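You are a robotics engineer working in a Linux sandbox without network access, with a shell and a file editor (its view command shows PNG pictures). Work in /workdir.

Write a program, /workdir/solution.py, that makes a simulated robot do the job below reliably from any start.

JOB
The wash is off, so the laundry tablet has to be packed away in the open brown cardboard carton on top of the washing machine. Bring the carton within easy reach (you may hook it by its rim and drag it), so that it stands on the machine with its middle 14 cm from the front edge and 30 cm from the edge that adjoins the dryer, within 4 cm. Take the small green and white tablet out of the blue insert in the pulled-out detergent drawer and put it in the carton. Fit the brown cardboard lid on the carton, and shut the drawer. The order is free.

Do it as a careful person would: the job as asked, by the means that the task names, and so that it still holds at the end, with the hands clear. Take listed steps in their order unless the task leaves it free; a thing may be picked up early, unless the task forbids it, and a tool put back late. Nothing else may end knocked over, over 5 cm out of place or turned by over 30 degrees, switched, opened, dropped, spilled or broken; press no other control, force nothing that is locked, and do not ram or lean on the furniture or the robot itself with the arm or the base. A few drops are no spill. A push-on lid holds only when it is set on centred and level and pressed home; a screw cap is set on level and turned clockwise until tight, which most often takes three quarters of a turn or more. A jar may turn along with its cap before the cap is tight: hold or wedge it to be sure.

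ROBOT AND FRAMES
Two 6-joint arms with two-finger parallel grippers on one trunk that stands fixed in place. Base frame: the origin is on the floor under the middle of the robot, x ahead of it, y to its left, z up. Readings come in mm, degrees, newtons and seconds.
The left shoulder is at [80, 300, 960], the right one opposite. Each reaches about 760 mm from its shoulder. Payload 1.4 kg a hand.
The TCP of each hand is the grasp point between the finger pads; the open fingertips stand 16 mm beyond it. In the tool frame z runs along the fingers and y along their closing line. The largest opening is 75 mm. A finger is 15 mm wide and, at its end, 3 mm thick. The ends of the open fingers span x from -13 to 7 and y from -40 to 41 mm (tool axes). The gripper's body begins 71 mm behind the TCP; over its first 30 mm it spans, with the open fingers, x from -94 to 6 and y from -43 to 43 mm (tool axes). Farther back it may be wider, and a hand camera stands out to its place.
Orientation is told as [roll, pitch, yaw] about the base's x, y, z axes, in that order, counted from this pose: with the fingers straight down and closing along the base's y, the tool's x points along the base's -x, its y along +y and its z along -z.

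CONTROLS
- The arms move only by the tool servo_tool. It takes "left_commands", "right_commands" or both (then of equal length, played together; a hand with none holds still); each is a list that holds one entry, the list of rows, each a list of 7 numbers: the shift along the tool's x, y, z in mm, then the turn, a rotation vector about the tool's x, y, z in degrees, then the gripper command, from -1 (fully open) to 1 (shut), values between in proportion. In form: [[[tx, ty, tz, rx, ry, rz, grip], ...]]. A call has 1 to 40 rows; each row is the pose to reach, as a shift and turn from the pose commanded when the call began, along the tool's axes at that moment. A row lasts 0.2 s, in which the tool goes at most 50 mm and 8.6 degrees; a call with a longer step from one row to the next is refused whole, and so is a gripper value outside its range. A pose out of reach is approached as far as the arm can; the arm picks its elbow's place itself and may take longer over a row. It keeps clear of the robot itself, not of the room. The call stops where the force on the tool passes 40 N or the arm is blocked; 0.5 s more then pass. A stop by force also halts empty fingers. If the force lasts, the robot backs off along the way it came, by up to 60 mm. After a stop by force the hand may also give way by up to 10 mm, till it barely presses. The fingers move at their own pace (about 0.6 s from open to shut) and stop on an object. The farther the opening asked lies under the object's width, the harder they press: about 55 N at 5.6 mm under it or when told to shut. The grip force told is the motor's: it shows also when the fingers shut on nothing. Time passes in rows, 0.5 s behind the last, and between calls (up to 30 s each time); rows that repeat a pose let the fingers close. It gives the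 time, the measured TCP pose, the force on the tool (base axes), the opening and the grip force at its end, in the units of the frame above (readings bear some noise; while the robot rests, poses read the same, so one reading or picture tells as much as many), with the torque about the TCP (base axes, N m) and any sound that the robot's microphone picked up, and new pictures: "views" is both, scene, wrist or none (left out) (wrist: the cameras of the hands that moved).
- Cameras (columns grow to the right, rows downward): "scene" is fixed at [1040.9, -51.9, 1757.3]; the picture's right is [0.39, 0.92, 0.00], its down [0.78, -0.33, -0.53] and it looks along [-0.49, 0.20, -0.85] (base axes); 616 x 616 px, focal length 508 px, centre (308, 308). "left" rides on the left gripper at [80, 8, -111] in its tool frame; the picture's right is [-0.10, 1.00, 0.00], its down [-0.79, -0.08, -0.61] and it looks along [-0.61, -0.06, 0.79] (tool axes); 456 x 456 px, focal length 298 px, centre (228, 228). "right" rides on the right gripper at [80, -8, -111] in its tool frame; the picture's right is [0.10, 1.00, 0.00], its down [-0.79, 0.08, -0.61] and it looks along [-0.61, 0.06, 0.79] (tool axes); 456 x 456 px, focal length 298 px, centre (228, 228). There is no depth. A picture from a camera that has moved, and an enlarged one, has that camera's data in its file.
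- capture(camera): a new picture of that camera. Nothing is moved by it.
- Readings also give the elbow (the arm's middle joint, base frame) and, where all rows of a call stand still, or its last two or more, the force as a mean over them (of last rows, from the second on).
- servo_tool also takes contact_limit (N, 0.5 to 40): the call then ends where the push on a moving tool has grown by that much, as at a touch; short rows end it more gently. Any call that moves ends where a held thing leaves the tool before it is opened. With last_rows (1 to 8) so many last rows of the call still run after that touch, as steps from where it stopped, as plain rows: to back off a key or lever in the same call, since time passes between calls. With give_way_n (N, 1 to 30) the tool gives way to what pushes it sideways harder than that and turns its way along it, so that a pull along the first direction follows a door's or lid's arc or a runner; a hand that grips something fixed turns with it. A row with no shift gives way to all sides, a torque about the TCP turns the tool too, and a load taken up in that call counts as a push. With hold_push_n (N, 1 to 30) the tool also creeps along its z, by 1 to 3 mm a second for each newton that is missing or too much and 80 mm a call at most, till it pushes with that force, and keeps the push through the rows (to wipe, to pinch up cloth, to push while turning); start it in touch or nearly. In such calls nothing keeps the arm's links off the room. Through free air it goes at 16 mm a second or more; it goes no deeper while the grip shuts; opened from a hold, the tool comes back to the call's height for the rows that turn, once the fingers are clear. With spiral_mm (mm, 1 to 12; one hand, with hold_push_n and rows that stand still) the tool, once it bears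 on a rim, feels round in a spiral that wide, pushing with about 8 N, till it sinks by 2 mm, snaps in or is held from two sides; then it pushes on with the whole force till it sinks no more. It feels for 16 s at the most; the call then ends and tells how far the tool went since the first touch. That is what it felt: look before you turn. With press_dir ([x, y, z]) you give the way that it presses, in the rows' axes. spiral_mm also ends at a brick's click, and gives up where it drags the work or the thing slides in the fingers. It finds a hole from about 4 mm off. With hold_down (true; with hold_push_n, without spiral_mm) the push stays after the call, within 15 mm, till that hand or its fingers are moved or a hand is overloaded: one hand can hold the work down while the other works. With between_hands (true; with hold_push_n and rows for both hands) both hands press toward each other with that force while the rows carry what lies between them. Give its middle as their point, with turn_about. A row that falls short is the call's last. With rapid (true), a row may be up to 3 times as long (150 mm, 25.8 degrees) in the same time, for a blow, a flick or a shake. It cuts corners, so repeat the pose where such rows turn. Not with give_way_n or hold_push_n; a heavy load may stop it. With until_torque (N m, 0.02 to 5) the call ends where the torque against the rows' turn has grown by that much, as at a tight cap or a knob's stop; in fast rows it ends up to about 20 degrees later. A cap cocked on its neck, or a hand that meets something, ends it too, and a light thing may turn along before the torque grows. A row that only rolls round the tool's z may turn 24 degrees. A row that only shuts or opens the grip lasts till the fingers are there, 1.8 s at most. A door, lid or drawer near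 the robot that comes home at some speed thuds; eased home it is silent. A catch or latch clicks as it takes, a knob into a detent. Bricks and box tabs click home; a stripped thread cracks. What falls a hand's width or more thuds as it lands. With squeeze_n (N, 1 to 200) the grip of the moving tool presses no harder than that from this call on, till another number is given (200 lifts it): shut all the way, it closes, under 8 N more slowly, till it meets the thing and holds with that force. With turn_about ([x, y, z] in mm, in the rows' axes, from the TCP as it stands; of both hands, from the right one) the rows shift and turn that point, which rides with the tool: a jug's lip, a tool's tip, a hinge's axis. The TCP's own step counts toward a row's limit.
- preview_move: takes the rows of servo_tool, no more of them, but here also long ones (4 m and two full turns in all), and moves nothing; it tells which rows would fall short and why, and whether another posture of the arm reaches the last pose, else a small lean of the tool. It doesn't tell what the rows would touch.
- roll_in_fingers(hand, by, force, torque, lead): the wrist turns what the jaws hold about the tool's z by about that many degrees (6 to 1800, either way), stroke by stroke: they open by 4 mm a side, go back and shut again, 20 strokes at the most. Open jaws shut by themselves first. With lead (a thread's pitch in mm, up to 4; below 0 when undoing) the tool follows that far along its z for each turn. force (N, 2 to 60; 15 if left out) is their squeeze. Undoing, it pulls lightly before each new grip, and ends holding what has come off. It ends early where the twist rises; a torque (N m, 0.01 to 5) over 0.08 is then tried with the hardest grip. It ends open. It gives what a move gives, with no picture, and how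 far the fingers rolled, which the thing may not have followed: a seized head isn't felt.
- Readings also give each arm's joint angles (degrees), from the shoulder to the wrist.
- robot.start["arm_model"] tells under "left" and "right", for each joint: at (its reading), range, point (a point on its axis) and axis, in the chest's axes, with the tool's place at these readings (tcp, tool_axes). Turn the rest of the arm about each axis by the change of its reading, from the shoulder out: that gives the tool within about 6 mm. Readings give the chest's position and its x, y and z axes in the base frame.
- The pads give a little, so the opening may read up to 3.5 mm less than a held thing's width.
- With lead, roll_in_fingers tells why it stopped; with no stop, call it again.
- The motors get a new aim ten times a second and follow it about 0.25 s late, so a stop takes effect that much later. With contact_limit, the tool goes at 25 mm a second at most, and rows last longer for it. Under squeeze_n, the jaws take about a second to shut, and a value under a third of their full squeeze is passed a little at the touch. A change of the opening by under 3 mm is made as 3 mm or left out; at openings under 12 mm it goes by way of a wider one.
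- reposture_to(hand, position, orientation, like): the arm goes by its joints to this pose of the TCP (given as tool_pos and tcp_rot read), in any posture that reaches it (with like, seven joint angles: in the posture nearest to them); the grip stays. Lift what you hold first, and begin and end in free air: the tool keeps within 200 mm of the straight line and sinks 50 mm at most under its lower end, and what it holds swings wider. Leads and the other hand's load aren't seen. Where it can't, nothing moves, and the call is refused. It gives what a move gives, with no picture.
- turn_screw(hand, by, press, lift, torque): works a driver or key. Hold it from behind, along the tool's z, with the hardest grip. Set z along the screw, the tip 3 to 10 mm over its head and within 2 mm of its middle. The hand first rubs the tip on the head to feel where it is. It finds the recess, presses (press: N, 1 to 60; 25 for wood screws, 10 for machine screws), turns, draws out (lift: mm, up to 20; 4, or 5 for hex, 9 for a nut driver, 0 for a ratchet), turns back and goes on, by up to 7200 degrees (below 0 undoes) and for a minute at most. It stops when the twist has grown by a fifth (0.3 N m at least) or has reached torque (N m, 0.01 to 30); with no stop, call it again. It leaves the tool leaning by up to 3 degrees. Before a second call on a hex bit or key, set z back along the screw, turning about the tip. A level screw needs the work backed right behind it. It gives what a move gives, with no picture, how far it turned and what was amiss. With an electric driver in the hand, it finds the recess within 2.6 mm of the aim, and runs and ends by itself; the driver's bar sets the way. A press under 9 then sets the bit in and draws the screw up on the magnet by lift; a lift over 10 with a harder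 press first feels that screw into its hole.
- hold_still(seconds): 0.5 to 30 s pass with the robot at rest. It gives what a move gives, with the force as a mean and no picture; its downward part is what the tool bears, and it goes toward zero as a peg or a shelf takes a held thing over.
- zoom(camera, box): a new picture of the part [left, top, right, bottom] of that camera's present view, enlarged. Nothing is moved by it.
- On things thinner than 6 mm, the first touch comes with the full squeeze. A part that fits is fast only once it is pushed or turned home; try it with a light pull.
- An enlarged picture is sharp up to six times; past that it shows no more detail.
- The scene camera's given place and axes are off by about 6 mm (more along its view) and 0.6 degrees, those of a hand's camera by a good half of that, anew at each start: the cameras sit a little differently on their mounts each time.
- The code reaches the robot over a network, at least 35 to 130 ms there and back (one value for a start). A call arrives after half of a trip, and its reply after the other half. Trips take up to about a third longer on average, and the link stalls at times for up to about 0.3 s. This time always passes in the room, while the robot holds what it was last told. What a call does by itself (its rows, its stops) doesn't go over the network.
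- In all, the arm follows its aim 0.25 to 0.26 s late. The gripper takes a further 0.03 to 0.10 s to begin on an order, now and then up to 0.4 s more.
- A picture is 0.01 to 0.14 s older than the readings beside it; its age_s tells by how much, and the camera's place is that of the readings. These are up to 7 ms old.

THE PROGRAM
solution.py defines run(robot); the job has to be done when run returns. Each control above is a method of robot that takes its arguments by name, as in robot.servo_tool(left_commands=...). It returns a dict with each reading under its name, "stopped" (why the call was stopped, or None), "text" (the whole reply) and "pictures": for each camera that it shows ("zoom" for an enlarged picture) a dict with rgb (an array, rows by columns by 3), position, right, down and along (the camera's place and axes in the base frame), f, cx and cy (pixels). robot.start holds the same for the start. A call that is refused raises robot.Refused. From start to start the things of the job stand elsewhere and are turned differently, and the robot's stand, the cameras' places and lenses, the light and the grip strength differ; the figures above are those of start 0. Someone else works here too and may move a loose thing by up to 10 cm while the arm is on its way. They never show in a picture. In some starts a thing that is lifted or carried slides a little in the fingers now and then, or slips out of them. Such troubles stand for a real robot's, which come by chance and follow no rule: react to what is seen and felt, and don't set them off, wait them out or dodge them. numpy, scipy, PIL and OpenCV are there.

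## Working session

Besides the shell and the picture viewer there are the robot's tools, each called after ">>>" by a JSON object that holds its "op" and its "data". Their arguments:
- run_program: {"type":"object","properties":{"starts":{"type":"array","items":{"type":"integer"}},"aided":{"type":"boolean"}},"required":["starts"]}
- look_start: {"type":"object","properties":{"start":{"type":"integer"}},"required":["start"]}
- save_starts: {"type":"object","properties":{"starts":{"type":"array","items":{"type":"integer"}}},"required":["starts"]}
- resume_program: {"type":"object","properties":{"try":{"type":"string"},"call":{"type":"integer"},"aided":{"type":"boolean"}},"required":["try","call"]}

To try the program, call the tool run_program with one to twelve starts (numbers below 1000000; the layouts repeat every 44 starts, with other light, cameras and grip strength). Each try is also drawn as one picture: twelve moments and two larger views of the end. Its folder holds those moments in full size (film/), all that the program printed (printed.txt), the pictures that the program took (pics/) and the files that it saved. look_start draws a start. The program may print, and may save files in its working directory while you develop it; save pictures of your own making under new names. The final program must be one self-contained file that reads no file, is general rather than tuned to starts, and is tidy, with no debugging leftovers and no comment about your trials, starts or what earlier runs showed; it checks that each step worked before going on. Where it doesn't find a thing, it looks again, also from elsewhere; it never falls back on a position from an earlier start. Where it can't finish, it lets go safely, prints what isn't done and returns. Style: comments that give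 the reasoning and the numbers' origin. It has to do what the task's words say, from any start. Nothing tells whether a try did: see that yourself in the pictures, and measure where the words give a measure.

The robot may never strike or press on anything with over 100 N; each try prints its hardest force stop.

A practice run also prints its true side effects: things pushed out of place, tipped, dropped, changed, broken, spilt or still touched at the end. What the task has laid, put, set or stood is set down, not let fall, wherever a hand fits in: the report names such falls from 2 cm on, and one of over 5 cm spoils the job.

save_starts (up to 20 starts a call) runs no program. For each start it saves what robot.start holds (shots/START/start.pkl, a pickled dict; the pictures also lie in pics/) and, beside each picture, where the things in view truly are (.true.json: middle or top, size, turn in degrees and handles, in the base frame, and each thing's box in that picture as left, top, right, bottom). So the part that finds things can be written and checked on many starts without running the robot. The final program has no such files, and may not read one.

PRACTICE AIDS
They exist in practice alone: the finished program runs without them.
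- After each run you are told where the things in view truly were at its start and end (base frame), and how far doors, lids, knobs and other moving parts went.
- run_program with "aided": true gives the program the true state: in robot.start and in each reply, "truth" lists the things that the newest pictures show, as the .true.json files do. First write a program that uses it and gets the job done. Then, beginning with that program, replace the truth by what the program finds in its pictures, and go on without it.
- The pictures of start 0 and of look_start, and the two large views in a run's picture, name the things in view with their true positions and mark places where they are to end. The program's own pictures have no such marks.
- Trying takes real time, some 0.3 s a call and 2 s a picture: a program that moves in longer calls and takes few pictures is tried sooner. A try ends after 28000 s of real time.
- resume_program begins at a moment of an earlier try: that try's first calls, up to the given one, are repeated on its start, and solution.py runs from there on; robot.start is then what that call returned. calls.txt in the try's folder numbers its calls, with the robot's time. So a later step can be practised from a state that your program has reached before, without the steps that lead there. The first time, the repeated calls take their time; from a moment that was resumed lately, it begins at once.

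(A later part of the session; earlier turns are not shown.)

```bash
cd /workdir; cat src/40_motion.py src/50_scene.py
```

```text
# ---------------------------------------------------------------- moving

def tight(margin, roomy):
    """The cost of a margin: 0 from roomy on, 10 at none, infinite below."""
    return np.where(margin >= 0, 10 * np.maximum(1 - margin / roomy, 0) ** 2, np.inf)


class Link:
    """The robot, and its latest readings."""

    def __init__(self, robot):
        self.robot, self.readings = robot, robot.start

    def call(self, name, **arguments):
        try:
            reply = getattr(self.robot, name)(**arguments)
        except self.robot.Refused as refusal:
            raise Setback(f"{name} was refused: {refusal}")
        if "left_tool_pos" in reply:
            self.readings = reply
        return reply


class Arm:
    """One arm.  Rows count from the commanded pose, which isn't read back, so it is kept here."""

    def __init__(self, link, hand):
        self.link, self.hand = link, hand
        self.aim, self.gap = self.pose, min(self.opening, WIDEST)
        self.load = np.zeros((0, 4))        # balls in the tool's frame that fill what is carried
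        self.trail = []                     # all poses commanded, to find the way back

    @property
    def pose(self):
        roll, pitch, yaw = self.link.readings[self.hand + "_tcp_rot"]
        return (moved(self.link.readings[self.hand + "_tool_pos"])
                @ turn("z", yaw) @ turn("y", pitch) @ turn("x", roll) @ DOWN)

    @property
    def opening(self):
        return self.link.readings[self.hand + "_finger_gap"]

    @property
    def force(self):
        return np.array(self.link.readings[self.hand + "_wrist_force"])

    def balls(self):
        return arm_balls(self.hand, arm_joints(self.hand, self.pose), self.opening)

    def play(self, poses, **options):
        """Runs through the poses, one a row, and gives the last reply."""
        for first in range(0, len(poses), 40):
            part = np.array(poses[first:first + 40])
            steps = inverse(self.aim) @ part
            rows = np.column_stack([steps[:, :3, 3], Rotation.from_matrix(steps[:, :3, :3]).as_rotvec(degrees=True),
                                    np.full(len(part), 1 - 2 * self.gap / WIDEST)])
            reply = self.link.call("servo_tool", **{self.hand + "_commands": [rows.tolist()]}, **options)
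            self.aim = part[-1]
            if reply["stopped"]:
                self.aim = self.pose
                raise Setback(reply["stopped"])
            self.trail += list(part)
            if "out of reach" in reply["text"] and norm(self.aim[:3, 3] - self.pose[:3, 3]) > 15:
                self.aim = self.pose
        return reply

    def glide(self, *goals, pace=10.0):
        """Goes straight from pose to pose, by pace mm a row at most."""
        poses = [self.aim]
        for goal in goals:
            start, step = poses[-1], step_between(poses[-1], goal)
            count = int(max(norm(step[:3]) / pace, norm(step[3:]) / min(pace / 4, 7))) + 1
            poses += [nudged(start, step * (i + 1) / count) for i in range(count)]
        return self.play(poses[1:])

    def offset(self, goal):
        """The command for a goal near by: it keeps the present lead of the command over the tool."""
        return nudged(goal, step_between(self.pose, self.aim))

    def settle(self, goal, within=2.5):
        """Takes out what the soft joints left over; far out and loaded they sag by up to 25 mm."""
        for _ in range(3):
            miss = step_between(self.pose, goal)
            if norm(miss[:3]) < within and norm(miss[3:]) < within / 2:
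                return
            aim = nudged(self.aim, 0.85 * miss)
            lead = aim[:3, 3] - goal[:3, 3]
            self.glide(moved(lead * (32 / max(norm(lead), 32) - 1)) @ aim)
        if norm(goal[:3, 3] - self.pose[:3, 3]) > 13:
            raise Setback("something holds the hand back")

    def reach(self, *goals):
        """Goes slowly through poses near by and settles on the last."""
        self.glide(*(self.offset(goal) for goal in goals), pace=8)
        self.settle(goals[-1])

    def grip(self, gap, **options):
        self.gap = gap
        return self.play([self.aim], **options)

    def clearance(self, joints, blocks, gap=None, skip=()):
        """The least distance of the arm, and of its load, from the blocks."""
        centres, radii = arm_balls(self.hand, joints, self.gap if gap is None else gap)
        radii[list(skip)] = -1000
        if len(self.load):
            centres = np.concatenate([centres, placed(arm_frames(self.hand, joints)[3], self.load[:, :3])], -2)
            radii = np.concatenate([radii, self.load[:, 3]])
        return (distance_to(blocks, centres) - radii).min(-1)

    def rate(self, paths, blocks, gap, spare, slack=0.0, skip=()):
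        """A cost for each path (..., poses, 4, 4): 0 if it is roomy, infinite if it can't be run.

        It needs spare mm to all blocks and slack degrees to all joint limits.
        """
        joints = arm_joints(self.hand, paths)
        free = joint_slack(joints).min(-1) - slack
        able = (free > 0) & (np.abs(np.diff(joints, axis=-2)).max((-2, -1), initial=0) < 70)
        cost = np.where(able, tight(free, 20), np.inf)
        if blocks and able.any():
            cost[able] += tight(self.clearance(joints[able], blocks, gap, skip).min(-1) - spare, 15)
        return cost

    def routes(self, start, goal):
        """Ways from joints to joints, the likeliest first: direct, over the top, then at random."""
        lift = np.array([0, -1.0, 0, 0, 0, 0])
        for a, b in sorted(itertools.product((0, 5, 10, 18, 30, 45), repeat=2), key=sum):
            yield np.array([start, start + a * lift, goal + b * lift, goal])
        rng = np.random.default_rng(0)
        for width in np.linspace(5, 35, 400):
            yield np.array([start, *(end + width * (lift + 0.7 * rng.normal(size=6)) for end in (start, goal)), goal])

    def travel(self, goal, blocks, pace=36.0):
        """Goes to a pose through free air, with 18 mm to spare except near the two ends."""
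        ends = arm_joints(self.hand, np.array([self.aim, goal]))
        spare = self.clearance(ends, blocks)
        low, high = np.minimum(JOINT_LOW, ends.min(0)), np.maximum(JOINT_HIGH, ends.max(0))
        for route in self.routes(*ends):
            route = np.clip(route, low, high)
            joints = np.concatenate([np.linspace(a, b, int(np.abs(b - a).max() / 1.5) + 2)
                                     for a, b in zip(route, route[1:])])
            poses = arm_frames(self.hand, joints)[3]
            way = np.cumsum(np.append(0, norm(np.diff(poses[:, :3, 3], axis=0))))
            needed = np.minimum(18, np.minimum(spare[0] + 0.15 * way, spare[1] + 0.15 * (way[-1] - way)) - 3)
            if (self.clearance(joints, blocks) >= needed).all():
                break
        else:
            raise Setback(f"the {self.hand} arm has no clear way")
        rows = []
        for a, b in zip(route, route[1:]):
            count = 1
            while np.abs(b - a).max() > 1e-6:
                leg = arm_frames(self.hand, np.linspace(a, b, count + 1))[3]
                steps = np.array([step_between(p, q) for p, q in zip(leg, leg[1:])])
                if norm(steps[:, :3]).max() < pace and norm(steps[:, 3:]).max() < pace / 4.5:
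                    rows += [*leg[1:], leg[-1]]             # the repeated row keeps the corner
                    break
                count += 1
        if rows:
            self.play(rows)
# ---------------------------------------------------------------- what stands where

FLAT_SPREAD = (8, 8, 1.5, 0.3, 0.3, 4)      # how far off a thing on the machine's top may be
FREE_SPREAD = (9, 9, 9, 4, 4, 4)            # and one in the hand or on the carton
SURE = 0.75                                 # share of the edges in sight that a true fit has


def levelled(pose, size):
    return standing(*pose[:2, 3], TOP + size[2] / 2, yaw_of(pose))


def displacement(a, b):
    """How far a box's corner has gone at the most between two poses."""
    return norm(placed(a, corners(LID)) - placed(b, corners(LID))).max()


class Scene:
    """Finds the things and keeps their poses in the base frame."""

    def __init__(self, link, arms):
        self.link, self.arms = link, arms
        self.camera_error, self.white, self.overview = np.zeros(6), None, None
        self.machine = self.carton = self.lid = self.soap = self.tablet = None
        self.drawer_out, self.packed = DRAWER_TRAVEL, False

    # -- pictures

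    def view(self, picture):
        view = View(picture, self.camera_error, self.white)
        for arm in self.arms.values():
            view.hide_balls(*arm.balls())
        return view

    def wide_view(self):
        self.picture = self.link.call("capture", camera="scene")["pictures"]["scene"]
        self.overview = self.view(self.picture)
        return self.overview

    def close_view(self, point, radius):
        """An enlarged picture of what lies within a radius of a point."""
        whole = self.overview
        size = whole.cover.shape[0]
        side = int(np.clip(2 * radius * whole.focal / whole.depth(point), size / 6, size))
        left, top = (int(np.clip(c - side / 2, 0, size - side)) for c in whole.pixels(point))
        reply = self.link.call("zoom", camera="scene", box=[left, top, left + side, top + side])
        return self.view(reply["pictures"]["zoom"])

    def hand_view(self, arm):
        return View(self.link.call("capture", camera=arm.hand)["pictures"][arm.hand])

    def hidden(self, centres, radii, points):
        """The share of the points that balls (..., n, 3) hide from the scene camera."""
        rays = points - self.overview.eye
        lengths = norm(rays)
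        centres = centres - self.overview.eye
        along = centres @ np.swapaxes(rays / lengths[..., None], -1, -2)
        covers = (norm(centres)[..., None] ** 2 - along ** 2 < (radii[:, None] + 6) ** 2)
        return (covers & (along < lengths[..., None, :])).any(-2).mean(-1)

    # -- finding

    def find_box(self, view, size, beside=(), hiding=()):
        """A box that stands on the machine beside others, and maybe behind some; or None."""
        others = [*beside, *hiding]
        for strict in (1.0, 0.6, 0.35):
            fits = [fit_box(view, pose, size, FLAT_SPREAD, others)
                    for pose in search_box(view, self.machine, size, others, strict)]
            fits = [fit for fit in fits if all(footprint_gap(fit[0], size, *box) > -12 for box in beside)]
            pose, support, _ = max(fits, key=lambda fit: fit[1] * fit[2] ** 0.3, default=(None, 0, 0))
            if support >= SURE:
                return pose
        return None

    def locate(self):
        """Finds the machine and trues the camera; tells whether that worked."""
        self.camera_error = np.zeros(6)
        view = self.wide_view()
        machine = find_machine(view)
        if machine is None:
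            return False
        self.machine = machine
        x, y = combinations(np.linspace(LEFT + 20, RIGHT - 20, 30), np.linspace(FRONT + 40, BACK - 20, 30))
        spots = view.pixels(placed(machine, np.stack([x, y, 0 * x + TOP], -1)))
        colours = np.stack([sample(np.float32(self.picture["rgb"][..., i]), spots) for i in range(3)], -1)
        self.white = np.median(colours[sample(view.bright, spots) > 0.8], 0)
        view, boxes = self.view(self.picture), []
        for size in (CARTON, LID):
            pose = self.find_box(view, size, boxes)
            if pose is not None:
                spot = view.on_level(view.pixels(pose[:3, 3]), TOP + size[2] / 2)
                boxes.append((standing(*spot, yaw_of(pose)), size))
        self.camera_error, self.machine = calibrate(view, machine, boxes)
        self.overview = self.view(self.picture)
        return True

    def sight_things(self, view):
        """Finds carton, lid and soap anywhere on the machine; what isn't found is None."""
        self.carton = self.find_box(view, CARTON)
        self.lid = self.find_box(view, LID, [] if self.carton is None else [(self.carton, CARTON)])
        self.soap = None
        for patch in blobs(cv2.GaussianBlur(view.lime, (0, 0), 1.5) > 0.09):
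            spots = view.on_level(patch, TOP + 0.7 * SOAP[2])
            (x, y), (length, width), yaw = cv2.minAreaRect(np.float32(spots[:, :2]))
            if 1200 < length * width < 12000 and self.inset(np.array([x, y, TOP])) > -100:
                self.soap = standing(x, y, TOP + SOAP[2] / 2, yaw), np.array([length, width, SOAP[2]])
                break

    def survey(self):
        """Finds the things in the whole picture and measures them in enlarged ones."""
        known = self.carton, self.lid
        self.sight_things(self.wide_view())
        if self.measure_apart():
            return
        self.carton, self.lid = known
        guesses = search_box(self.overview, self.machine, CARTON, strict=0.6)[:2]
        if not self.measure_covered(guesses + [pose for pose in known[:1] if pose is not None]):
            raise Unseen("the carton and the lid aren't both to be seen")

    def measure_apart(self):
        """Measures carton and lid where each stands on the machine; tells whether they do."""
        if self.carton is None or self.lid is None:
            return False
        carton = self.measure(self.carton, CARTON, FLAT_SPREAD, [(self.lid, LID)])
        lid = self.measure(self.lid, LID, FLAT_SPREAD, [(self.carton, CARTON)])
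        if lid is None:                     # it may have tipped over an edge
            lid = self.measure(self.lid, LID, FREE_SPREAD, [(self.carton, CARTON)])
        if carton is None or lid is None:
            return False
        self.carton, self.lid = levelled(carton, CARTON), levelled(lid, LID)
        return True

    def measure_covered(self, guesses):
        """Measures a lid on the carton, seated or askew, and the carton by what shows below it."""
        if not guesses:
            return False
        view = self.close_view(guesses[0][:3, 3] + [0, 0, 20], 195)
        lid = self.fit_on_top(view, guesses)
        if lid is None:
            return False
        carton, support, _ = max((fit_box(view, guess, CARTON, FLAT_SPREAD, [(lid, LID)])
                                  for guess in [*guesses, levelled(lid, CARTON)]), key=lambda fit: fit[1])
        if support >= SURE - 0.15:
            self.carton, self.lid = levelled(carton, CARTON), lid
        return support >= SURE - 0.15

    def fit_on_top(self, view, cartons):
        """The lid's pose, tried from all the ways it may lie on a carton that stands about there."""
        ways = np.stack(combinations((0, -1, 1), (0, -1, 1), (0,)), -1)
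        starts = [*askew(SKIRT * ways, 17 * ways), *askew(SKIRT * ways[1:], 40 * ways[1:]), shift(z=SKIRT) @ SEAT]
        fits = [fit_box(view, carton @ start, LID, FREE_SPREAD, behind=[(carton, CARTON)])
                for carton in cartons for start in starts]
        x, y = combinations(*(np.linspace(-0.42, 0.42, 12) * side for side in LID[:2]))
        for lid, support, _ in sorted(fits, key=lambda fit: -fit[1]):
            # An open carton has nearly the outline of a shut one, but a dark inside.
            spots = placed(lid, np.stack([x, y, 0 * x + LID[2] / 2], -1))
            face = sample(view.bright, view.pixels(spots[view.shows(spots)]))
            if support >= SURE and len(face) and np.percentile(face, 10) > 0.7 * np.percentile(face, 90):
                return lid
        return None

    @property
    def covered(self):
        return self.lid is not None and self.lid[2, 3] > RIM - 2 * LID[2]

    def low_sides(self):
        """The carton's sides toward which the lid slopes; a skirt on the rim makes 7 degrees or more."""
        normal = (inverse(self.carton) @ self.lid)[:3, 2]
        return [np.sign(normal[i]) * np.eye(3)[i] for i in (0, 1) if abs(normal[i]) > np.sin(np.radians(3.3))]

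    @property
    def seated(self):
        return self.covered and not self.low_sides() and self.lid[2, 3] < (self.carton @ SEAT)[2, 3] + SKIRT / 2

    def measure(self, guess, size, spread, others=(), behind=()):
        """A box's pose from an enlarged picture: None if it isn't there, the guess if it is hidden."""
        pose, support, share = fit_box(self.close_view(guess[:3, 3], 165), guess, size, spread, others, behind)
        if share < 0.15:
            return guess
        return pose if support >= SURE - 0.05 else None

    def carton_stands_still(self, others=None, within=12):
        """Someone else works here, so a thing is looked at again just before it is touched."""
        now = self.measure(self.carton, CARTON, FLAT_SPREAD, others or [(self.lid, LID)])
        return now is not None and displacement(now, self.carton) < within

    def find_carton_under(self, lid):
        """Finds the carton anew while the lid is held over the machine."""
        found = self.find_box(self.wide_view(), CARTON, hiding=[(lid, LID)])
        found = None if found is None else self.measure(found, CARTON, FLAT_SPREAD, [(lid, LID)])
        if found is None:
            raise Unseen("the carton isn't to be seen any more")
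        self.carton = levelled(found, CARTON)

    def lid_now(self, spread):
        if self.covered:
            return self.measure(self.lid, LID, spread, behind=[(self.carton, CARTON)])
        return self.measure(self.lid, LID, spread, [(self.carton, CARTON)])

    def lid_stands_still(self):
        now = self.lid_now(FLAT_SPREAD)
        return now is not None and displacement(now, self.lid) < 12

    def follow_lid(self, step):
        """Measures the lid after it has slid by about that step; tells whether it was found."""
        self.lid = moved(step) @ self.lid
        if self.covered:
            self.carton = moved(step) @ self.carton
        now = self.lid_now((12, 12, 1.5, 0.3, 0.3, 7))
        if now is not None:
            self.lid = standing(*now[:2, 3], self.lid[2, 3], yaw_of(now))
        return now is not None

    def sight_tablet(self, view):
        """The tablet's pose by its green top, on whichever surface the line of sight meets."""
        green = cv2.GaussianBlur(view.green / (view.bright + 0.15), (0, 0), 1.5)
        surfaces = ((TOP + LID[2], self.on_lid), (TOP, self.on_top), (INSERT_FLOOR, self.in_drawer))
        for patch in blobs(green > 0.17):
            for floor, holds in surfaces:
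                spots = view.on_level(patch, floor + TABLET[2] - 2)
                (x, y), sides, yaw = cv2.minAreaRect(np.float32(spots[:, :2]))
                if holds(np.array([x, y, floor])) and 10 < min(sides) and 25 < max(sides) < 70:
                    return standing(x, y, floor + TABLET[2] / 2, yaw + 90 * (sides[1] > sides[0]))
        return None

    def find_tablet(self):
        """Looks all over the machine, then closely; a tablet out of sight stays where it was seen."""
        seen = self.sight_tablet(self.overview)
        if seen is not None or not self.packed:
            closer = self.sight_tablet(self.close_view(self.insert if seen is None else seen[:3, 3], 100))
            seen = seen if closer is None else closer
        self.note_tablet(seen)

    def note_tablet(self, seen):
        if seen is not None:
            self.tablet = seen
            self.packed = (np.abs((inverse(self.carton) @ seen)[:3, 3]) < CARTON / 2).all()

    # -- places

    @property
    def insert(self):
        return self.machine[:3, 3] + [0, 0, INSERT_FLOOR]

    def local(self, points):
        return placed(inverse(self.machine), np.reshape(points, (-1, 3))).reshape(np.shape(points))

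    def inset(self, points):
        """How far points lie within the machine's flat top, seen from above."""
        x, y = np.moveaxis(self.local(points)[..., :2], -1, 0)
        return np.min([x - LEFT, RIGHT - x, y - SHOULDER, BACK - y], 0)

    def on_top(self, point):
        return self.inset(point) > 0

    def on_lid(self, point):
        return self.lid is not None and distance_to([(self.lid, LID)], point[None])[0] < 3

    def in_drawer(self, point):
        x, y, _ = self.local(point)
        return abs(x) < PANEL_HALF and PANEL_FACE < y < FRONT

    def footing(self, poses, size, load=(0.0, 0.0)):
        """How far an upright box may be out of place before a load on it tips it off the top.

        The load must lie within the part of the outline that the top bears.  That part shrinks at
        a stroke when a side slips over an edge, so it is tried on smaller tops too.
        """
        run = np.linspace(-0.5, 0.5, 25)
        ring = np.array([p for t in run for p in ((t, -0.5, 0), (t, 0.5, 0), (-0.5, t, 0), (0.5, t, 0))]) * size
        ways = np.radians(np.arange(0, 360, 7.5))
        reach = np.float32((ring[:, :2] - load) @ np.array([np.cos(ways), np.sin(ways)]))
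        inset = self.inset(placed(poses, ring))[..., None]
        return np.min([less + np.maximum(np.where(inset > less, reach, -100).max(-2).min(-1), 0)
                       for less in (0, 8, 16, 24)], 0)

    def way(self, start, end, size, other):
        """Poses that take a box over the top past another and the soap, straight or in a bow."""
        run = np.linspace(0, 1, 11)
        step = end[:3, 3] - start[:3, 3]
        aside = np.cross([0, 0, 1], step) / max(norm(step), 1)
        yaws = yaw_of(start) + run * wrapped(yaw_of(end) - yaw_of(start))
        for bow in (0, 35, -35, 70, -70, 120, -120):
            spots = start[:3, 3] + np.outer(run, step) + np.outer(4 * bow * run * (1 - run), aside)
            poses = standing(*spots.T, yaws)
            margins = [WALL - 10 - self.local(placed(poses, corners(size)))[..., 1].max(-1)]
            margins += [footprint_gap(poses, size, *box) - spare
                        for box, spare in ((other, 10), (self.soap, 18)) if box is not None]
            if all((margin >= min(0, margin[0] - 2)).all() for margin in margins):
                footing = self.footing(poses, size)
                if footing.min() >= min(30, footing[0] - 2, footing[-1] - 2):
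                    return poses
        return None

    def off_goal(self, poses):
        return norm(self.local(poses[..., :3, 3])[..., :2] - GOAL)

    def drawer_blocks(self, out):
        """The drawer's panel first, then its handle, tray and insert."""
        frame = self.machine @ shift(y=DRAWER_TRAVEL - out)
        parts = [block((-PANEL_HALF, PANEL_FACE, 740), (PANEL_HALF, PANEL_FACE + 13, PANEL_TOP), frame),
                 block((-43, PANEL_FACE - 32, 768), (43, PANEL_FACE, 782), frame)]
        if out > 10:
            insert = frame @ shift(z=INSERT_RIM - 25)
            parts += [block((-80, PANEL_FACE, 720), (80, FRONT, INSERT_FLOOR - 2), frame),
                      *hollow(insert, np.array([2 * INSERT_HALF, 2 * INSERT_HALF, 50]), 3)[:4]]
        return parts

    def blocks(self, arm, carton=True, lid=True, drawer=True):
        """All that an arm has to keep clear of."""
        other = next(a for a in self.arms.values() if a is not arm)
        centres, radii = other.balls()
        base = arm_base(arm.hand)
        found = [block((LEFT, FRONT, 0), (RIGHT, BACK, TOP), self.machine),
                 block((RIGHT, FRONT - 25, 0), (RIGHT + 620, BACK, TOP), self.machine),     # dryer
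                 block((100, FRONT - 30, 0), (RIGHT, FRONT, 803), self.machine),            # dial, keys, door
                 block((-2000, WALL, 0), (2000, WALL + 500, 2500), self.machine),
                 block(*BEAM), block((-75, -30, 850), (-15, 30, 2000)),
                 block(base - [35, 35, 100], base + [35, 35, 20]),
                 block((centres - radii[:, None]).min(0), (centres + radii[:, None]).max(0))]
        if self.soap is not None:
            found.append(self.soap)
        if drawer:
            found += self.drawer_blocks(self.drawer_out)
        if carton and self.carton is not None:
            found += hollow(self.carton, CARTON, CARD)
        if lid and self.lid is not None:
            found.append((self.lid, LID))
        return found
```

```bash
cd /workdir; cat src/30_vision.py; cat dev/wrap.py; cat dev/plansim.py
```

```text
# ---------------------------------------------------------------- pictures

# What an edge looks like, as weights on the step from outside to inside in tan, in blue and in
# brightness, and on a step of either sign in brightness and in tan.  A weight is the inverse of
# a clear step's slope, in shares of white per pixel.
TAN_EDGE = (35, -8, 0, 0, 0)
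BLUE_EDGE = (0, 25, 0, 0, 0)
BRIGHT_EDGE = (0, 0, 25, 0, 0)
ANY_EDGE = (0, 0, 0, 25, 20)


class View:
    """A picture with its camera, and its colours as measures that vanish on white and grey."""

    def __init__(self, picture, camera_error=np.zeros(6), white=None):
        told = np.eye(4)
        told[:3] = np.transpose([picture[key] for key in ("right", "down", "along", "position")])
        self.camera = nudged(told, camera_error)
        self.focal, self.centre = picture["f"], np.array([picture["cx"], picture["cy"]]) - 0.5
        rgb = picture["rgb"].astype(np.float32)
        if white is None:                   # the brightest quarter is mostly the white machines
            total = rgb.sum(2)
            white = np.median(rgb[total >= np.percentile(total, 75)], 0)
        self.white = white
        red, green, blue = np.moveaxis(rgb / np.float32(white), -1, 0)
        self.bright = (red + green + blue) / 3
        self.tan = (green - blue) - 0.4 * (red - green)     # the red term drops the wooden floor
        self.blue = blue - red
        self.green = np.minimum(green - red, 2.5 * (green - blue) + 0.6 * (green - red))
        self.lime = (green - blue) - 2.5 * (red - green)
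        self.cover = np.full(red.shape, 1e6, np.float32)    # depth of whatever hides the things

    def cardboard(self, strict):
        """From +1 where a pixel is tan to -1 where it isn't; 0 where the arms hide it.

        Cardboard has 0.1 to 0.2 of tan for its brightness, the floor and wall under 0.06.
        Brightly lit sides are washed out, but stay warmer than the machine's top; with strict
        under 1 paler ones count too.
        """
        tan, blue, bright = (cv2.GaussianBlur(image, (0, 0), 1.0) for image in (self.tan, self.blue, self.bright))
        vote = np.maximum((tan / (bright + 0.15) - 0.075) / 0.03,
                          np.minimum((-blue / strict - 0.085) / 0.03, (bright - 0.82) / 0.05))
        return np.clip(vote, -1, 1) * (self.cover > 1e5)

    @property
    def eye(self):
        return self.camera[:3, 3]

    def depth(self, points):
        return (points - self.eye) @ self.camera[:3, 2]

    def pixels(self, points, camera=None):
        camera = self.camera if camera is None else camera
        seen = (points - camera[:3, 3]) @ camera[:3, :3]
        return self.centre + self.focal * seen[..., :2] / np.maximum(seen[..., 2:], 1)

    def on_level(self, pixels, height):
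        rays = np.insert((pixels - self.centre) / self.focal, 2, 1, -1) @ self.camera[:3, :3].T
        return self.eye + rays * (height - self.eye[2]) / rays[..., 2:]

    def hide_balls(self, centres, radii):
        depths, pixels = self.depth(centres), self.pixels(centres)
        for i in np.argsort(-depths):
            if depths[i] > 100:             # 6 mm more for the error of the arm's readings
                disc = np.zeros(self.cover.shape, np.uint8)
                cv2.circle(disc, pixels[i].astype(int), int((radii[i] + 6) * self.focal / depths[i]), 1, -1)
                self.cover[(disc > 0) & (self.cover > depths[i])] = depths[i]

    def outline(self, pose, size):
        """A mask of the pixels that a box covers."""
        mask = np.zeros(self.cover.shape, np.uint8)
        hull = cv2.convexHull(np.round(self.pixels(placed(pose, corners(size)))).astype(np.int32))
        return cv2.fillConvexPoly(mask, hull, 1) > 0

    def shows(self, points):
        return sample(self.cover, self.pixels(points), cv2.INTER_NEAREST) > self.depth(points)


def sample(image, pixels, how=cv2.INTER_LINEAR):
    """The image at (..., 2) pixels; NaN outside."""
    spots = np.float32(pixels).reshape(-1, 2)
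    rows = np.resize(spots, (len(spots) // 512 + 1, 512, 2))
    values = cv2.remap(image, rows, None, how, borderMode=cv2.BORDER_CONSTANT, borderValue=np.nan)
    return values.ravel()[:len(spots)].reshape(pixels.shape[:-1])


def blobs(mask):
    """The pixels of each patch of a mask, the largest first."""
    count, labels, stats, _ = cv2.connectedComponentsWithStats(np.uint8(mask))
    order = 1 + np.argsort(-stats[1:count, cv2.CC_STAT_AREA])
    return [np.argwhere(labels == label)[:, ::-1].astype(float) for label in order[:5]]


def pieces(start, end, length=30.0):
    """An edge cut into short pieces (n, 2, 3), leaving out its very ends."""
    start, end = np.array(start, float), np.array(end, float)
    count = max(1, round(norm(end - start) / length))
    points = start + (end - start) * np.linspace(0.06, 0.94, count + 1)[:, None]
    return np.stack([points[:-1], points[1:]], 1)


def box_edges(size):
    """The pieces of a box's edges, with the normals of the faces to their left and right."""
    ends, faces, unit = [], [], np.eye(3)
    for axis, a, b in itertools.product(range(3), (-1, 1), (-1, 1)):
        first, second = a * unit[(axis + 1) % 3], b * unit[(axis + 2) % 3]
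        middle, half = (first + second) * size / 2, np.cross(second, first) * size / 2
        cut = pieces(middle - half, middle + half)
        ends.append(cut)
        faces += [(first, second)] * len(cut)
    return np.concatenate(ends), np.array(faces)


def box_sight(eye, poses, size):
    """A box's edge pieces in the base frame, and for each: +1 or -1 on the outline (the side on
    which the box lies in the picture), else 0; and whether it is a crease between two seen faces."""
    ends, faces = box_edges(size)
    sight = placed(inverse(poses), [eye]) - ends[:, 0]
    seen = np.einsum("...ni,nki->...nk", sight, faces) > 0
    world = placed(poses, ends.reshape(-1, 3)).reshape(poses.shape[:-2] + ends.shape)
    return world, seen[..., 0] * 1 - seen[..., 1] * 1, seen.all(-1)


def edge_normals(ends):
    along = ends[..., 1, :] - ends[..., 0, :]
    return np.stack([-along[..., 1], along[..., 0]], -1) / (norm(along)[..., None] + 1e-9)


def edge_strength(view, ends, looks, offsets):
    """For each piece (pixel ends), how well the picture shows its kind of edge at each offset."""
    along = ends[:, :1] + (ends[:, 1:] - ends[:, :1]) * np.linspace(0, 1, 9)[:, None]
    spots = along[:, :, None] + edge_normals(ends)[:, None, None] * offsets[:, None]
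    tan, blue, bright = (np.nan_to_num(2 * gaussian_filter1d(sample(image, spots).mean(1), 1.8, order=1))
                         for image in (view.tan, view.blue, view.bright))
    steps = np.stack([tan, blue, bright, np.abs(bright), np.abs(tan)], -1)
    return np.maximum(np.einsum("nok,nk->no", steps, looks), 0)


def fit_edges(view, project, looks, spread):
    """Finds the parameters that lay a model's edge pieces on the picture's edges.

    project gives the pieces' pixel ends for some parameters, and spread is how far from zero
    each parameter may well be.  Random draws find the right valley and ever narrower weighted
    least squares its bottom.  Gives the parameters and how well each piece is borne out (0 to 1).
    """
    spread = np.asarray(spread, float)
    unit, best = np.eye(len(spread)), np.zeros(len(spread))
    draws = np.random.default_rng(0).normal(size=(3000, len(spread))) * np.linspace(0, 1.3, 3000)[:, None]
    for coarse in (True, False, False):
        ends = project(best * spread)
        normals = edge_normals(ends)
        slopes = np.stack([100 * ((project((best + 0.01 * e) * spread) - ends).mean(1) * normals).sum(1)
                           for e in unit], 1)
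        reach = np.clip(2.5 * norm(slopes).max(), 5, 70) if coarse else 5
        offsets = np.arange(-reach - 3, reach + 3, 0.5)
        strength = edge_strength(view, ends, looks, offsets)
        before, after = np.roll(strength, 1, 1), np.roll(strength, -1, 1)
        peak = (strength >= before) & (strength > after) & (strength > 0.25) & (np.abs(offsets) < reach + 1)
        place = offsets + peak * 0.25 * (before - after) / np.minimum(before + after - 2 * strength, -1e-9)
        worth = peak * strength / (0.6 + strength)
        keep = np.argsort(-worth, 1)[:, :6]
        place, worth = np.take_along_axis(place, keep, 1), np.take_along_axis(worth, keep, 1)

        def pull(steps, width):
            miss = place - (steps @ slopes.T)[..., None]
            return worth * np.exp(-0.5 * (miss / width) ** 2)

        def merit(steps, width):
            return pull(steps, width).max(-1).sum(-1) - 0.5 * ((best + steps) ** 2).sum(-1)

        widest = max(reach / 8, 1.5)
        steps = draws[np.argsort(-merit(draws, widest))[:25]] if coarse else 0 * draws[:1]
        for width in np.geomspace(widest, 0.9, 12 if coarse else 4):
            weights = pull(steps, width)
            total = weights.sum(-1)
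            aim = (weights * place).sum(-1) / (total + 1e-9)
            trust = total / (total + 0.2) / (0.6 * width) ** 2
            steps = np.linalg.solve(np.einsum("sn,ni,nj->sij", trust, slopes, slopes) + unit,
                                    ((trust * aim) @ slopes - best)[..., None])[..., 0]
        step = steps[np.argmax(merit(steps, 1.2))]
        support = pull(step, 1.5).max(-1)
        best = best + step
    return best * spread, np.minimum(support / 0.45, 1)


def fit_box(view, pose, size, spread, others=(), behind=()):
    """Fits a cardboard box.  Others may hide it; what is behind it only spoils the contrast.

    Gives the pose, the share of the edges in sight that bear it out, and the share in sight.
    """
    ends, side, crease = box_sight(view.eye, pose, size)
    middles = view.pixels(ends.mean(1))

    def over(boxes):
        mask = np.zeros(view.cover.shape, np.float32)
        for box in boxes:
            mask[view.outline(*box)] = 1
        return sample(cv2.dilate(mask, np.ones((7, 7))), middles) > 0

    local, faint = placed(inverse(pose), ends), over(behind)
    level, foot = np.abs(local[:, 1, 2] - local[:, 0, 2]) < 1, local[:, 0, 2] < 1 - size[2] / 2
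    local[crease, :, :2] *= 1 - 2 * BEVEL / size[:2]
    looks = np.where(((side == 0) | faint)[:, None], ANY_EDGE, side[:, None] * np.array(TAN_EDGE))
    wanted = ((side != 0) | (crease & level)) & ~(faint & level & foot)
    used = wanted & view.shows(ends).all(1) & ~over(others)
    if used.sum() < 6:
        return pose, 0.0, 0.0
    step, support = fit_edges(view, lambda x: view.pixels(placed(nudged(pose, x), local[used])), looks[used], spread)
    return nudged(pose, step), support.mean(), used.sum() / wanted.sum()


def search_box(view, machine, size, others=(), strict=1.0):
    """The likeliest poses of an upright tan box anywhere on the machine's top, the best first."""
    vote = view.cardboard(strict)
    for box in others:
        vote[view.outline(*box)] = 0
    x, y = combinations(np.arange(LEFT - 10, RIGHT + 60, 10.0), np.arange(FRONT, BACK + 20, 10.0))
    spots = placed(machine, np.stack([x, y, 0 * x + TOP + size[2] / 2], -1))
    spots = spots[sample(vote, view.pixels(spots)) >= 0]
    if not len(spots):
        return []
    index, yaw = combinations(np.arange(len(spots)), np.arange(0, 180, 7.5))
    poses = standing(*spots[index].T, yaw)
    body = np.stack(combinations(*[np.linspace(-0.42, 0.42, n) for n in (5, 4, 2)]), -1) * size
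    score = np.nan_to_num(sample(vote, view.pixels(placed(poses, body)))).mean(-1)
    keep = np.argsort(-score)[:2500]
    poses, score = poses[keep], score[keep]
    ends, side, _ = box_sight(view.eye, poses, size)
    ends = view.pixels(ends)
    inward = edge_normals(ends) * side[..., None] * 7 * view.focal / view.depth(poses[0, :3, 3])
    inside, outside = (np.nan_to_num(sample(vote, ends.mean(-2) + sign * inward)) for sign in (1, -1))
    score = score + ((inside - outside) * (side != 0)).sum(-1) / (side != 0).sum(-1)
    found = []
    for pose in poses[np.argsort(-score)[:200]]:
        if all(norm(pose[:3, 3] - other[:3, 3]) > 25 or abs(wrapped(yaw_of(pose) - yaw_of(other), 180)) > 20
               for other in found):
            found.append(pose)
    return found[:4]


def machine_edges(eye):
    """Edge pieces of the machine and the open drawer, and their looks, for an eye in its frame.

    Seen from above, each edge has its bright or blue side to the right.
    """
    h = INSERT_HALF
    lines = [((LEFT, BACK, 849), (RIGHT, BACK, 849), BRIGHT_EDGE),
             ((RIGHT, 118, 848), (LEFT, 118, 848), BRIGHT_EDGE),        # the groove behind the fascia
             ((LEFT, 113, 846), (RIGHT, 113, 846), BRIGHT_EDGE),
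             ((RIGHT, BACK, 846), (RIGHT, 120, 846), BRIGHT_EDGE),
             ((486, 120, 848), (486, 520, 848), BRIGHT_EDGE),           # the dryer's edge
             ((-PANEL_HALF, -71, 818), (PANEL_HALF, -71, 818), BRIGHT_EDGE)]
    if eye[0] > LEFT:
        lines.append(((LEFT, 120, 850), (LEFT, BACK, 850), BRIGHT_EDGE))
    ring = [(-h, -h), (-h, h), (h, h), (h, -h)]
    for a, b in zip(ring, ring[1:] + ring[:1]):
        out = np.add(a, b) / (2 * h)
        if out @ eye[:2] < h:               # the rim is the insert's outline on its far sides
            lines.append(((*(0.85 * np.array(a) + 0.15 * h * out), INSERT_RIM),
                          (*(0.85 * np.array(b) + 0.15 * h * out), INSERT_RIM), BLUE_EDGE))
    cuts = [pieces(a, b, 35) for a, b, _ in lines]
    return np.concatenate(cuts), np.array([line[2] for line, cut in zip(lines, cuts) for _ in cut], float)


def robot_edges(eye):
    """The outline of the robot's beam and posts, which are darker than the room."""
    ends, side, _ = box_sight(eye, *block(*BEAM))
    cuts = [np.where(side[:, None, None] > 0, ends, ends[:, ::-1])[side != 0]]
    for x, radius, low, high in POSTS:
        across = np.cross([x, 0, 0] - eye, [0, 0, 1])
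        across *= radius / norm(across)
        cuts += [pieces([x, 0, low] - across, [x, 0, high] - across),
                 pieces([x, 0, high] + across, [x, 0, low] + across)]
    ends = np.concatenate(cuts)
    return ends, np.tile(-np.array(BRIGHT_EDGE), (len(ends), 1))


def find_machine(view):
    """The machine's pose: the blue insert gives its place, and its edges the way it faces."""
    smooth = cv2.GaussianBlur(view.blue, (0, 0), 1.5)
    best, best_score = None, 0.35
    for patch in blobs(cv2.morphologyEx(np.uint8(smooth > 0.09), cv2.MORPH_CLOSE, np.ones((9, 9))))[:3]:
        spot = view.on_level(patch.mean(0), (INSERT_FLOOR + INSERT_RIM) / 2)
        if len(patch) < (50 * view.focal / view.depth(spot)) ** 2:
            continue
        poses = standing(spot[0], spot[1], 0, np.arange(0, 360, 5.0))
        x, y = combinations(np.linspace(LEFT + 20, RIGHT - 20, 12), np.linspace(FRONT + 10, BACK - 20, 10))
        level = sample(view.bright, view.pixels(placed(poses, np.stack([x, y, 0 * x + TOP], -1))))
        whiteness = np.nan_to_num(np.clip((level - 0.72) / 0.15, -1, 1)).mean(-1)
        for pose in poses[np.argsort(-whiteness)[:12]]:
            ends, looks = machine_edges(placed(inverse(pose), [view.eye])[0])
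            used = view.shows(placed(pose, ends)).all(1)
            if used.sum() < 20:
                continue
            step, support = fit_edges(view, lambda s: view.pixels(placed(nudged(pose, s), ends[used])),
                                      looks[used], [12, 12, 5, 0.4, 0.4, 3])
            if support.mean() > best_score:
                best, best_score = nudged(pose, step * [1, 1, 0, 0, 0, 1]), support.mean()
    return best


def calibrate(view, machine, boxes):
    """The camera's error and the machine's pose, from one fit to all straight edges in sight.

    The machine's top and the boxes on it fix the camera's height and lean; the robot's own frame
    ties it to the base frame.
    """
    frames = [np.eye(4), machine] + [pose for pose, _ in boxes]
    parts = [robot_edges(view.eye), machine_edges(placed(inverse(machine), [view.eye])[0])]
    for pose, size in boxes:
        ends, side, _ = box_sight(view.eye, pose, size)
        parts.append((placed(inverse(pose), ends[side != 0]), side[side != 0, None] * np.array(TAN_EDGE)))
    used = [view.shows(placed(frame, ends)).all(1) for frame, (ends, _) in zip(frames, parts)]

    def frame_at(values, i):
        x, y, yaw = values[3 + 3 * i:6 + 3 * i] if i else (0, 0, 0)
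        return nudged(frames[i], np.array([x, y, 0, 0, 0, yaw]))

    def project(values):
        points = [placed(frame_at(values, i), parts[i][0][used[i]]) for i in range(len(frames))]
        return view.pixels(np.concatenate(points), nudged(view.camera, values[:6]))

    looks = np.concatenate([part[1][keep] for part, keep in zip(parts, used)])
    # The things were found with the camera as told, so they line up as they are, and only the
    # robot may be far off.  The search therefore starts from joint shifts of camera and things.
    mix = np.eye(3 + 3 * len(frames))
    for i in range(1, len(frames)):
        lever = frames[i][:3, 3] - view.eye
        mix[3 + 3 * i:5 + 3 * i, :2] = np.eye(2)
        mix[3 + 3 * i:6 + 3 * i, 5] = np.radians(-lever[1]), np.radians(lever[0]), 1
        drop = view.eye[2] - TOP
        mix[3 + 3 * i:5 + 3 * i, 2] = lever[:2] / drop
        mix[3 + 3 * i, 4], mix[4 + 3 * i, 3] = -np.radians(drop), np.radians(drop)
    spread = [5, 5, 5, 0.4, 0.4, 0.4] + [4, 4, 0.6] * (len(frames) - 1)
    values, _ = fit_edges(view, lambda v: project(mix @ v), looks, spread)
    values = mix @ values
    return values[:6], frame_at(values, 1)
"development wrapper: logs the calls, the steps and the truth; restores the state on a resume"
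import sys,pickle,glob,os,time,traceback
import numpy as np
import sol
from sol import *
np.set_printoptions(linewidth=220,suppress=True)
NAMES={'keepsake box':'carton','keepsake box lid':'lid','laundry tablet':'tablet','washing machine detergent drawer':'drawer'}
class Proxy:
    def __init__(s,robot): s.r=robot; s.start=robot.start; s.Refused=robot.Refused; s.log=[]; s.T={}; s.n=0; s.job=None; s.note(robot.start); s.trace=open('trace.txt','w')
    def note(s,r):
        ch=[]
        for t in r.get('truth',[]) or []:
            k=NAMES.get(t['name'])
            if k:
                v=(t.get('centre'),t.get('yaw'),t.get('tilt'))
                if k not in s.T or v!=(s.T[k].get('centre'),s.T[k].get('yaw'),s.T[k].get('tilt')): ch.append(f"{k} {v}")
                s.T[k]=t
        return ch
    def __getattr__(s,name):
        def f(**k):
            r=getattr(s.r,name)(**k); s.n+=1; s.log.append((name,k,r)); ch=s.note(r)
            who=[x.name for x in traceback.extract_stack() if x.filename.endswith('sol.py')][2:-1]
            line=f"{s.n} {'.'.join(who)} "
            for h in HANDS:
                if h+'_commands' in k:
                    extra=[l for l in r['text'].split('\n') if not l.startswith(('left_','right_','chest','time_s')) and 'joints allow' not in l]
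                    line+=f"{h[0]} x{len(k[h+'_commands'][0])} t{r['time_s']} {r[h+'_tool_pos']} {r[h+'_tcp_rot']} F{r[h+'_wrist_force']} gap {r[h+'_finger_gap']} {r[h+'_grip_force']} {r['stopped'] or ''} {extra or ''}"
            print(line,*ch,file=s.trace,flush=True)
            return r
        return f
def err(p,t,period=180):
    if p is None or t is None: return None
    return np.append(p[:3,3]-t['centre'],wrapped(yaw_of(p)-t['yaw'],period)).round(1).tolist()
def where(sc,p): return None if p is None else f"({sc.local(p[:3,3])[0]:.0f},{sc.local(p[:3,3])[1]:.0f},{wrapped(yaw_of(p)-yaw_of(sc.machine),180):.0f})"
SC=('camera_error','white','machine','carton','lid','soap','tablet','drawer_out','packed')
def run(robot,verbose=True):
    P=Proxy(robot); job=Job(P); sc=job.scene; states={}
    ns=job.next_step
    def key(r): return (round(r['time_s'],1),*r['left_tool_pos'],*r['right_tool_pos'])
    def next_step():
        states[key(job.link.readings)]=pickle.dumps(({k:getattr(sc,k) for k in SC},{k:v for k,v in job.__dict__.items() if k not in('link','arms','scene','planner','next_step','get_bearings')},{h:(a.aim,a.gap) for h,a in job.arms.items()}))
        pickle.dump(states,open('states.pkl','wb'))
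        t=time.process_time(); st=ns()
        e=' '.join(f"{k}{err(getattr(sc,k),P.T.get(k))}" for k in ('carton','lid','tablet') if k in P.T and not(k=='tablet' and sc.packed))
        d=''
        if st and len(st)>1 and isinstance(st[1],Plan) and st[1].arm:
            d=f"{st[1].arm.hand} c{st[1].cost:.0f} dip{np.degrees(np.arcsin(-st[1].poses[1][2,2])):.0f}"
            if len(st)>2 and isinstance(st[2],np.ndarray) and st[2].ndim==3: d+=' to '+where(sc,st[2][-1])
        print(f"[{P.n}] C{where(sc,sc.carton)} L{where(sc,sc.lid)} {e} -> {st and st[0].__name__} {d} {time.process_time()-t:.0f}s")
        return st
    job.next_step=next_step
    if robot.start['time_s']>1:
        best=(1e9,None)
        for f in sorted(glob.glob('/workdir/runs/*/states.pkl')):
            for k,v in pickle.load(open(f,'rb')).items():
                d=np.abs(np.subtract(k,key(robot.start))).sum()
                if d<=best[0]: best=(d,v,f)
        print('state',round(best[0],1),best[2],key(robot.start))
        a,b,c=pickle.loads(best[1]); sc.__dict__.update(a); job.__dict__.update(b)
        for h in c: job.arms[h].aim,job.arms[h].gap=c[h]
    try: job.work()
    finally:
        for n,k,r in P.log:
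            for p in r.get('pictures',{}).values(): p['rgb']=np.asarray(p['rgb'])
        pickle.dump(P.log,open('log.pkl','wb'))
"ideal execution of the plans on the true layout"
import sys,time
from fake import *
def setup(i):
    r=Fake(i); j=Job(r); sc=j.scene; T=r.T
    t=T['laundry tablet']; sc.machine=standing(*t['centre'][:2],0,t['yaw']+90)
    P=lambda n:standing(*T[n]['centre'],T[n]['yaw'])
    sc.carton=levelled(P('keepsake box'),CARTON); sc.lid=levelled(P('keepsake box lid'),LID); sc.tablet=P('laundry tablet')
    sc.soap=(P('laundry soap bar'),SOAP) if 'laundry soap bar' in T else None
    sc.overview=View(r.start['pictures']['scene'])
    j.link.readings=dict(r.start)
    return j
def put(j,arm,pose):
    e=Rotation.from_matrix((pose@inverse(DOWN))[:3,:3]).as_euler('xyz',degrees=True)
    j.link.readings[arm.hand+'_tool_pos']=pose[:3,3]; j.link.readings[arm.hand+'_tcp_rot']=e; arm.aim=pose
def desc(plan,k):
    p=plan.poses[k]; q=arm_joints(plan.arm.hand,p)
    return f"{plan.arm.hand[0]} c{plan.cost:.0f} dip{np.degrees(np.arcsin(-p[2,2])):.0f} q{q[3:].round().astype(int).tolist()}"
def where(sc,p): return f"({sc.local(p[:3,3])[0]:.0f},{sc.local(p[:3,3])[1]:.0f},{wrapped(yaw_of(p)-yaw_of(sc.machine),180):.0f})"
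def nud(j,arm,g):
    c=j.scene.carton; L=j.planner.lay_lid(arm,g,c); o=(inverse(c)@L[-1])[:2,3]; r=[]
    i=np.argmax(abs(o)); w0=np.sign(o[i])*np.eye(3)[i]; w1=np.cross([0,0,1],w0)
    for w in (w0,w1,-w1,-w0):
        p=j.planner.nudge(c,c@askew(SKIRT*w,12*w),w,20); r.append(f"{p.cost:.0f}")
    return f"fit{arm.rate((L@j.planner.lid_grasps[0][g])[None],j.scene.blocks(arm,carton=False,lid=False),25,6)[0]:.0f} N"+'/'.join(r)
def sim(i,noise=1):
    rng=np.random.default_rng(i); j=setup(i); sc=j.scene; out=[]; t0=time.time()
    for n in ('drag_carton','slide_lid','pack_tablet','shut_drawer','put_lid_on'): setattr(j,n,n)
    for a in j.arms.values(): put(j,a,j.planner.rest(a)[0])
    out.append(f"carton{where(sc,sc.carton)} lid{where(sc,sc.lid)} M{sc.machine[:2,3].round()}")
    def rough(p): return nudged(p,noise*rng.normal(size=6)*[3,3,0,0,0,2.5])
    for k in range(14):
        try: name,*a=j.next_step()
        except Setback as s: out.append('FAIL '+str(s)); break
        if name=='drag_carton': sc.carton=rough(a[1][-1]); out.append(f"drag {len(a[1])} {where(sc,a[1][-1])} {desc(a[0],1)}")
        if name=='slide_lid': sc.lid=rough(a[1][-1]); out.append(f"slide {len(a[1])} {where(sc,a[1][-1])} {desc(a[0],1)}")
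        if name=='pack_tablet': sc.packed=True; out.append(f"pick w{a[1]:.0f}+{a[2]} {desc(a[0],-1)} put {desc(j.planner.put_tablet(a[0].arm,sc.carton,a[1]+16),-1)}")
        if name=='shut_drawer':
            sc.drawer_out=0; out.append("drawer "+(desc(a[0],-1)+f" v{(sc.machine[:3,1]@a[0].poses[-1][:3,2]):.2f}" if a[0].arm else 'FAIL'))
        if name=='put_lid_on': out.append(f"LID {desc(a[0],1)} off {sc.off_goal(sc.carton):.0f} G{j.planner.lid_grasps[0][a[1]][:2,3].round()} {nud(j,a[0].arm,a[1])}"); break
    else: out.append('FAIL loop')
    print(i,f"{time.time()-t0:.0f}s",' | '.join(out),flush=True)
if __name__=='__main__':
    for i in eval(sys.argv[1]): sim(i)
```

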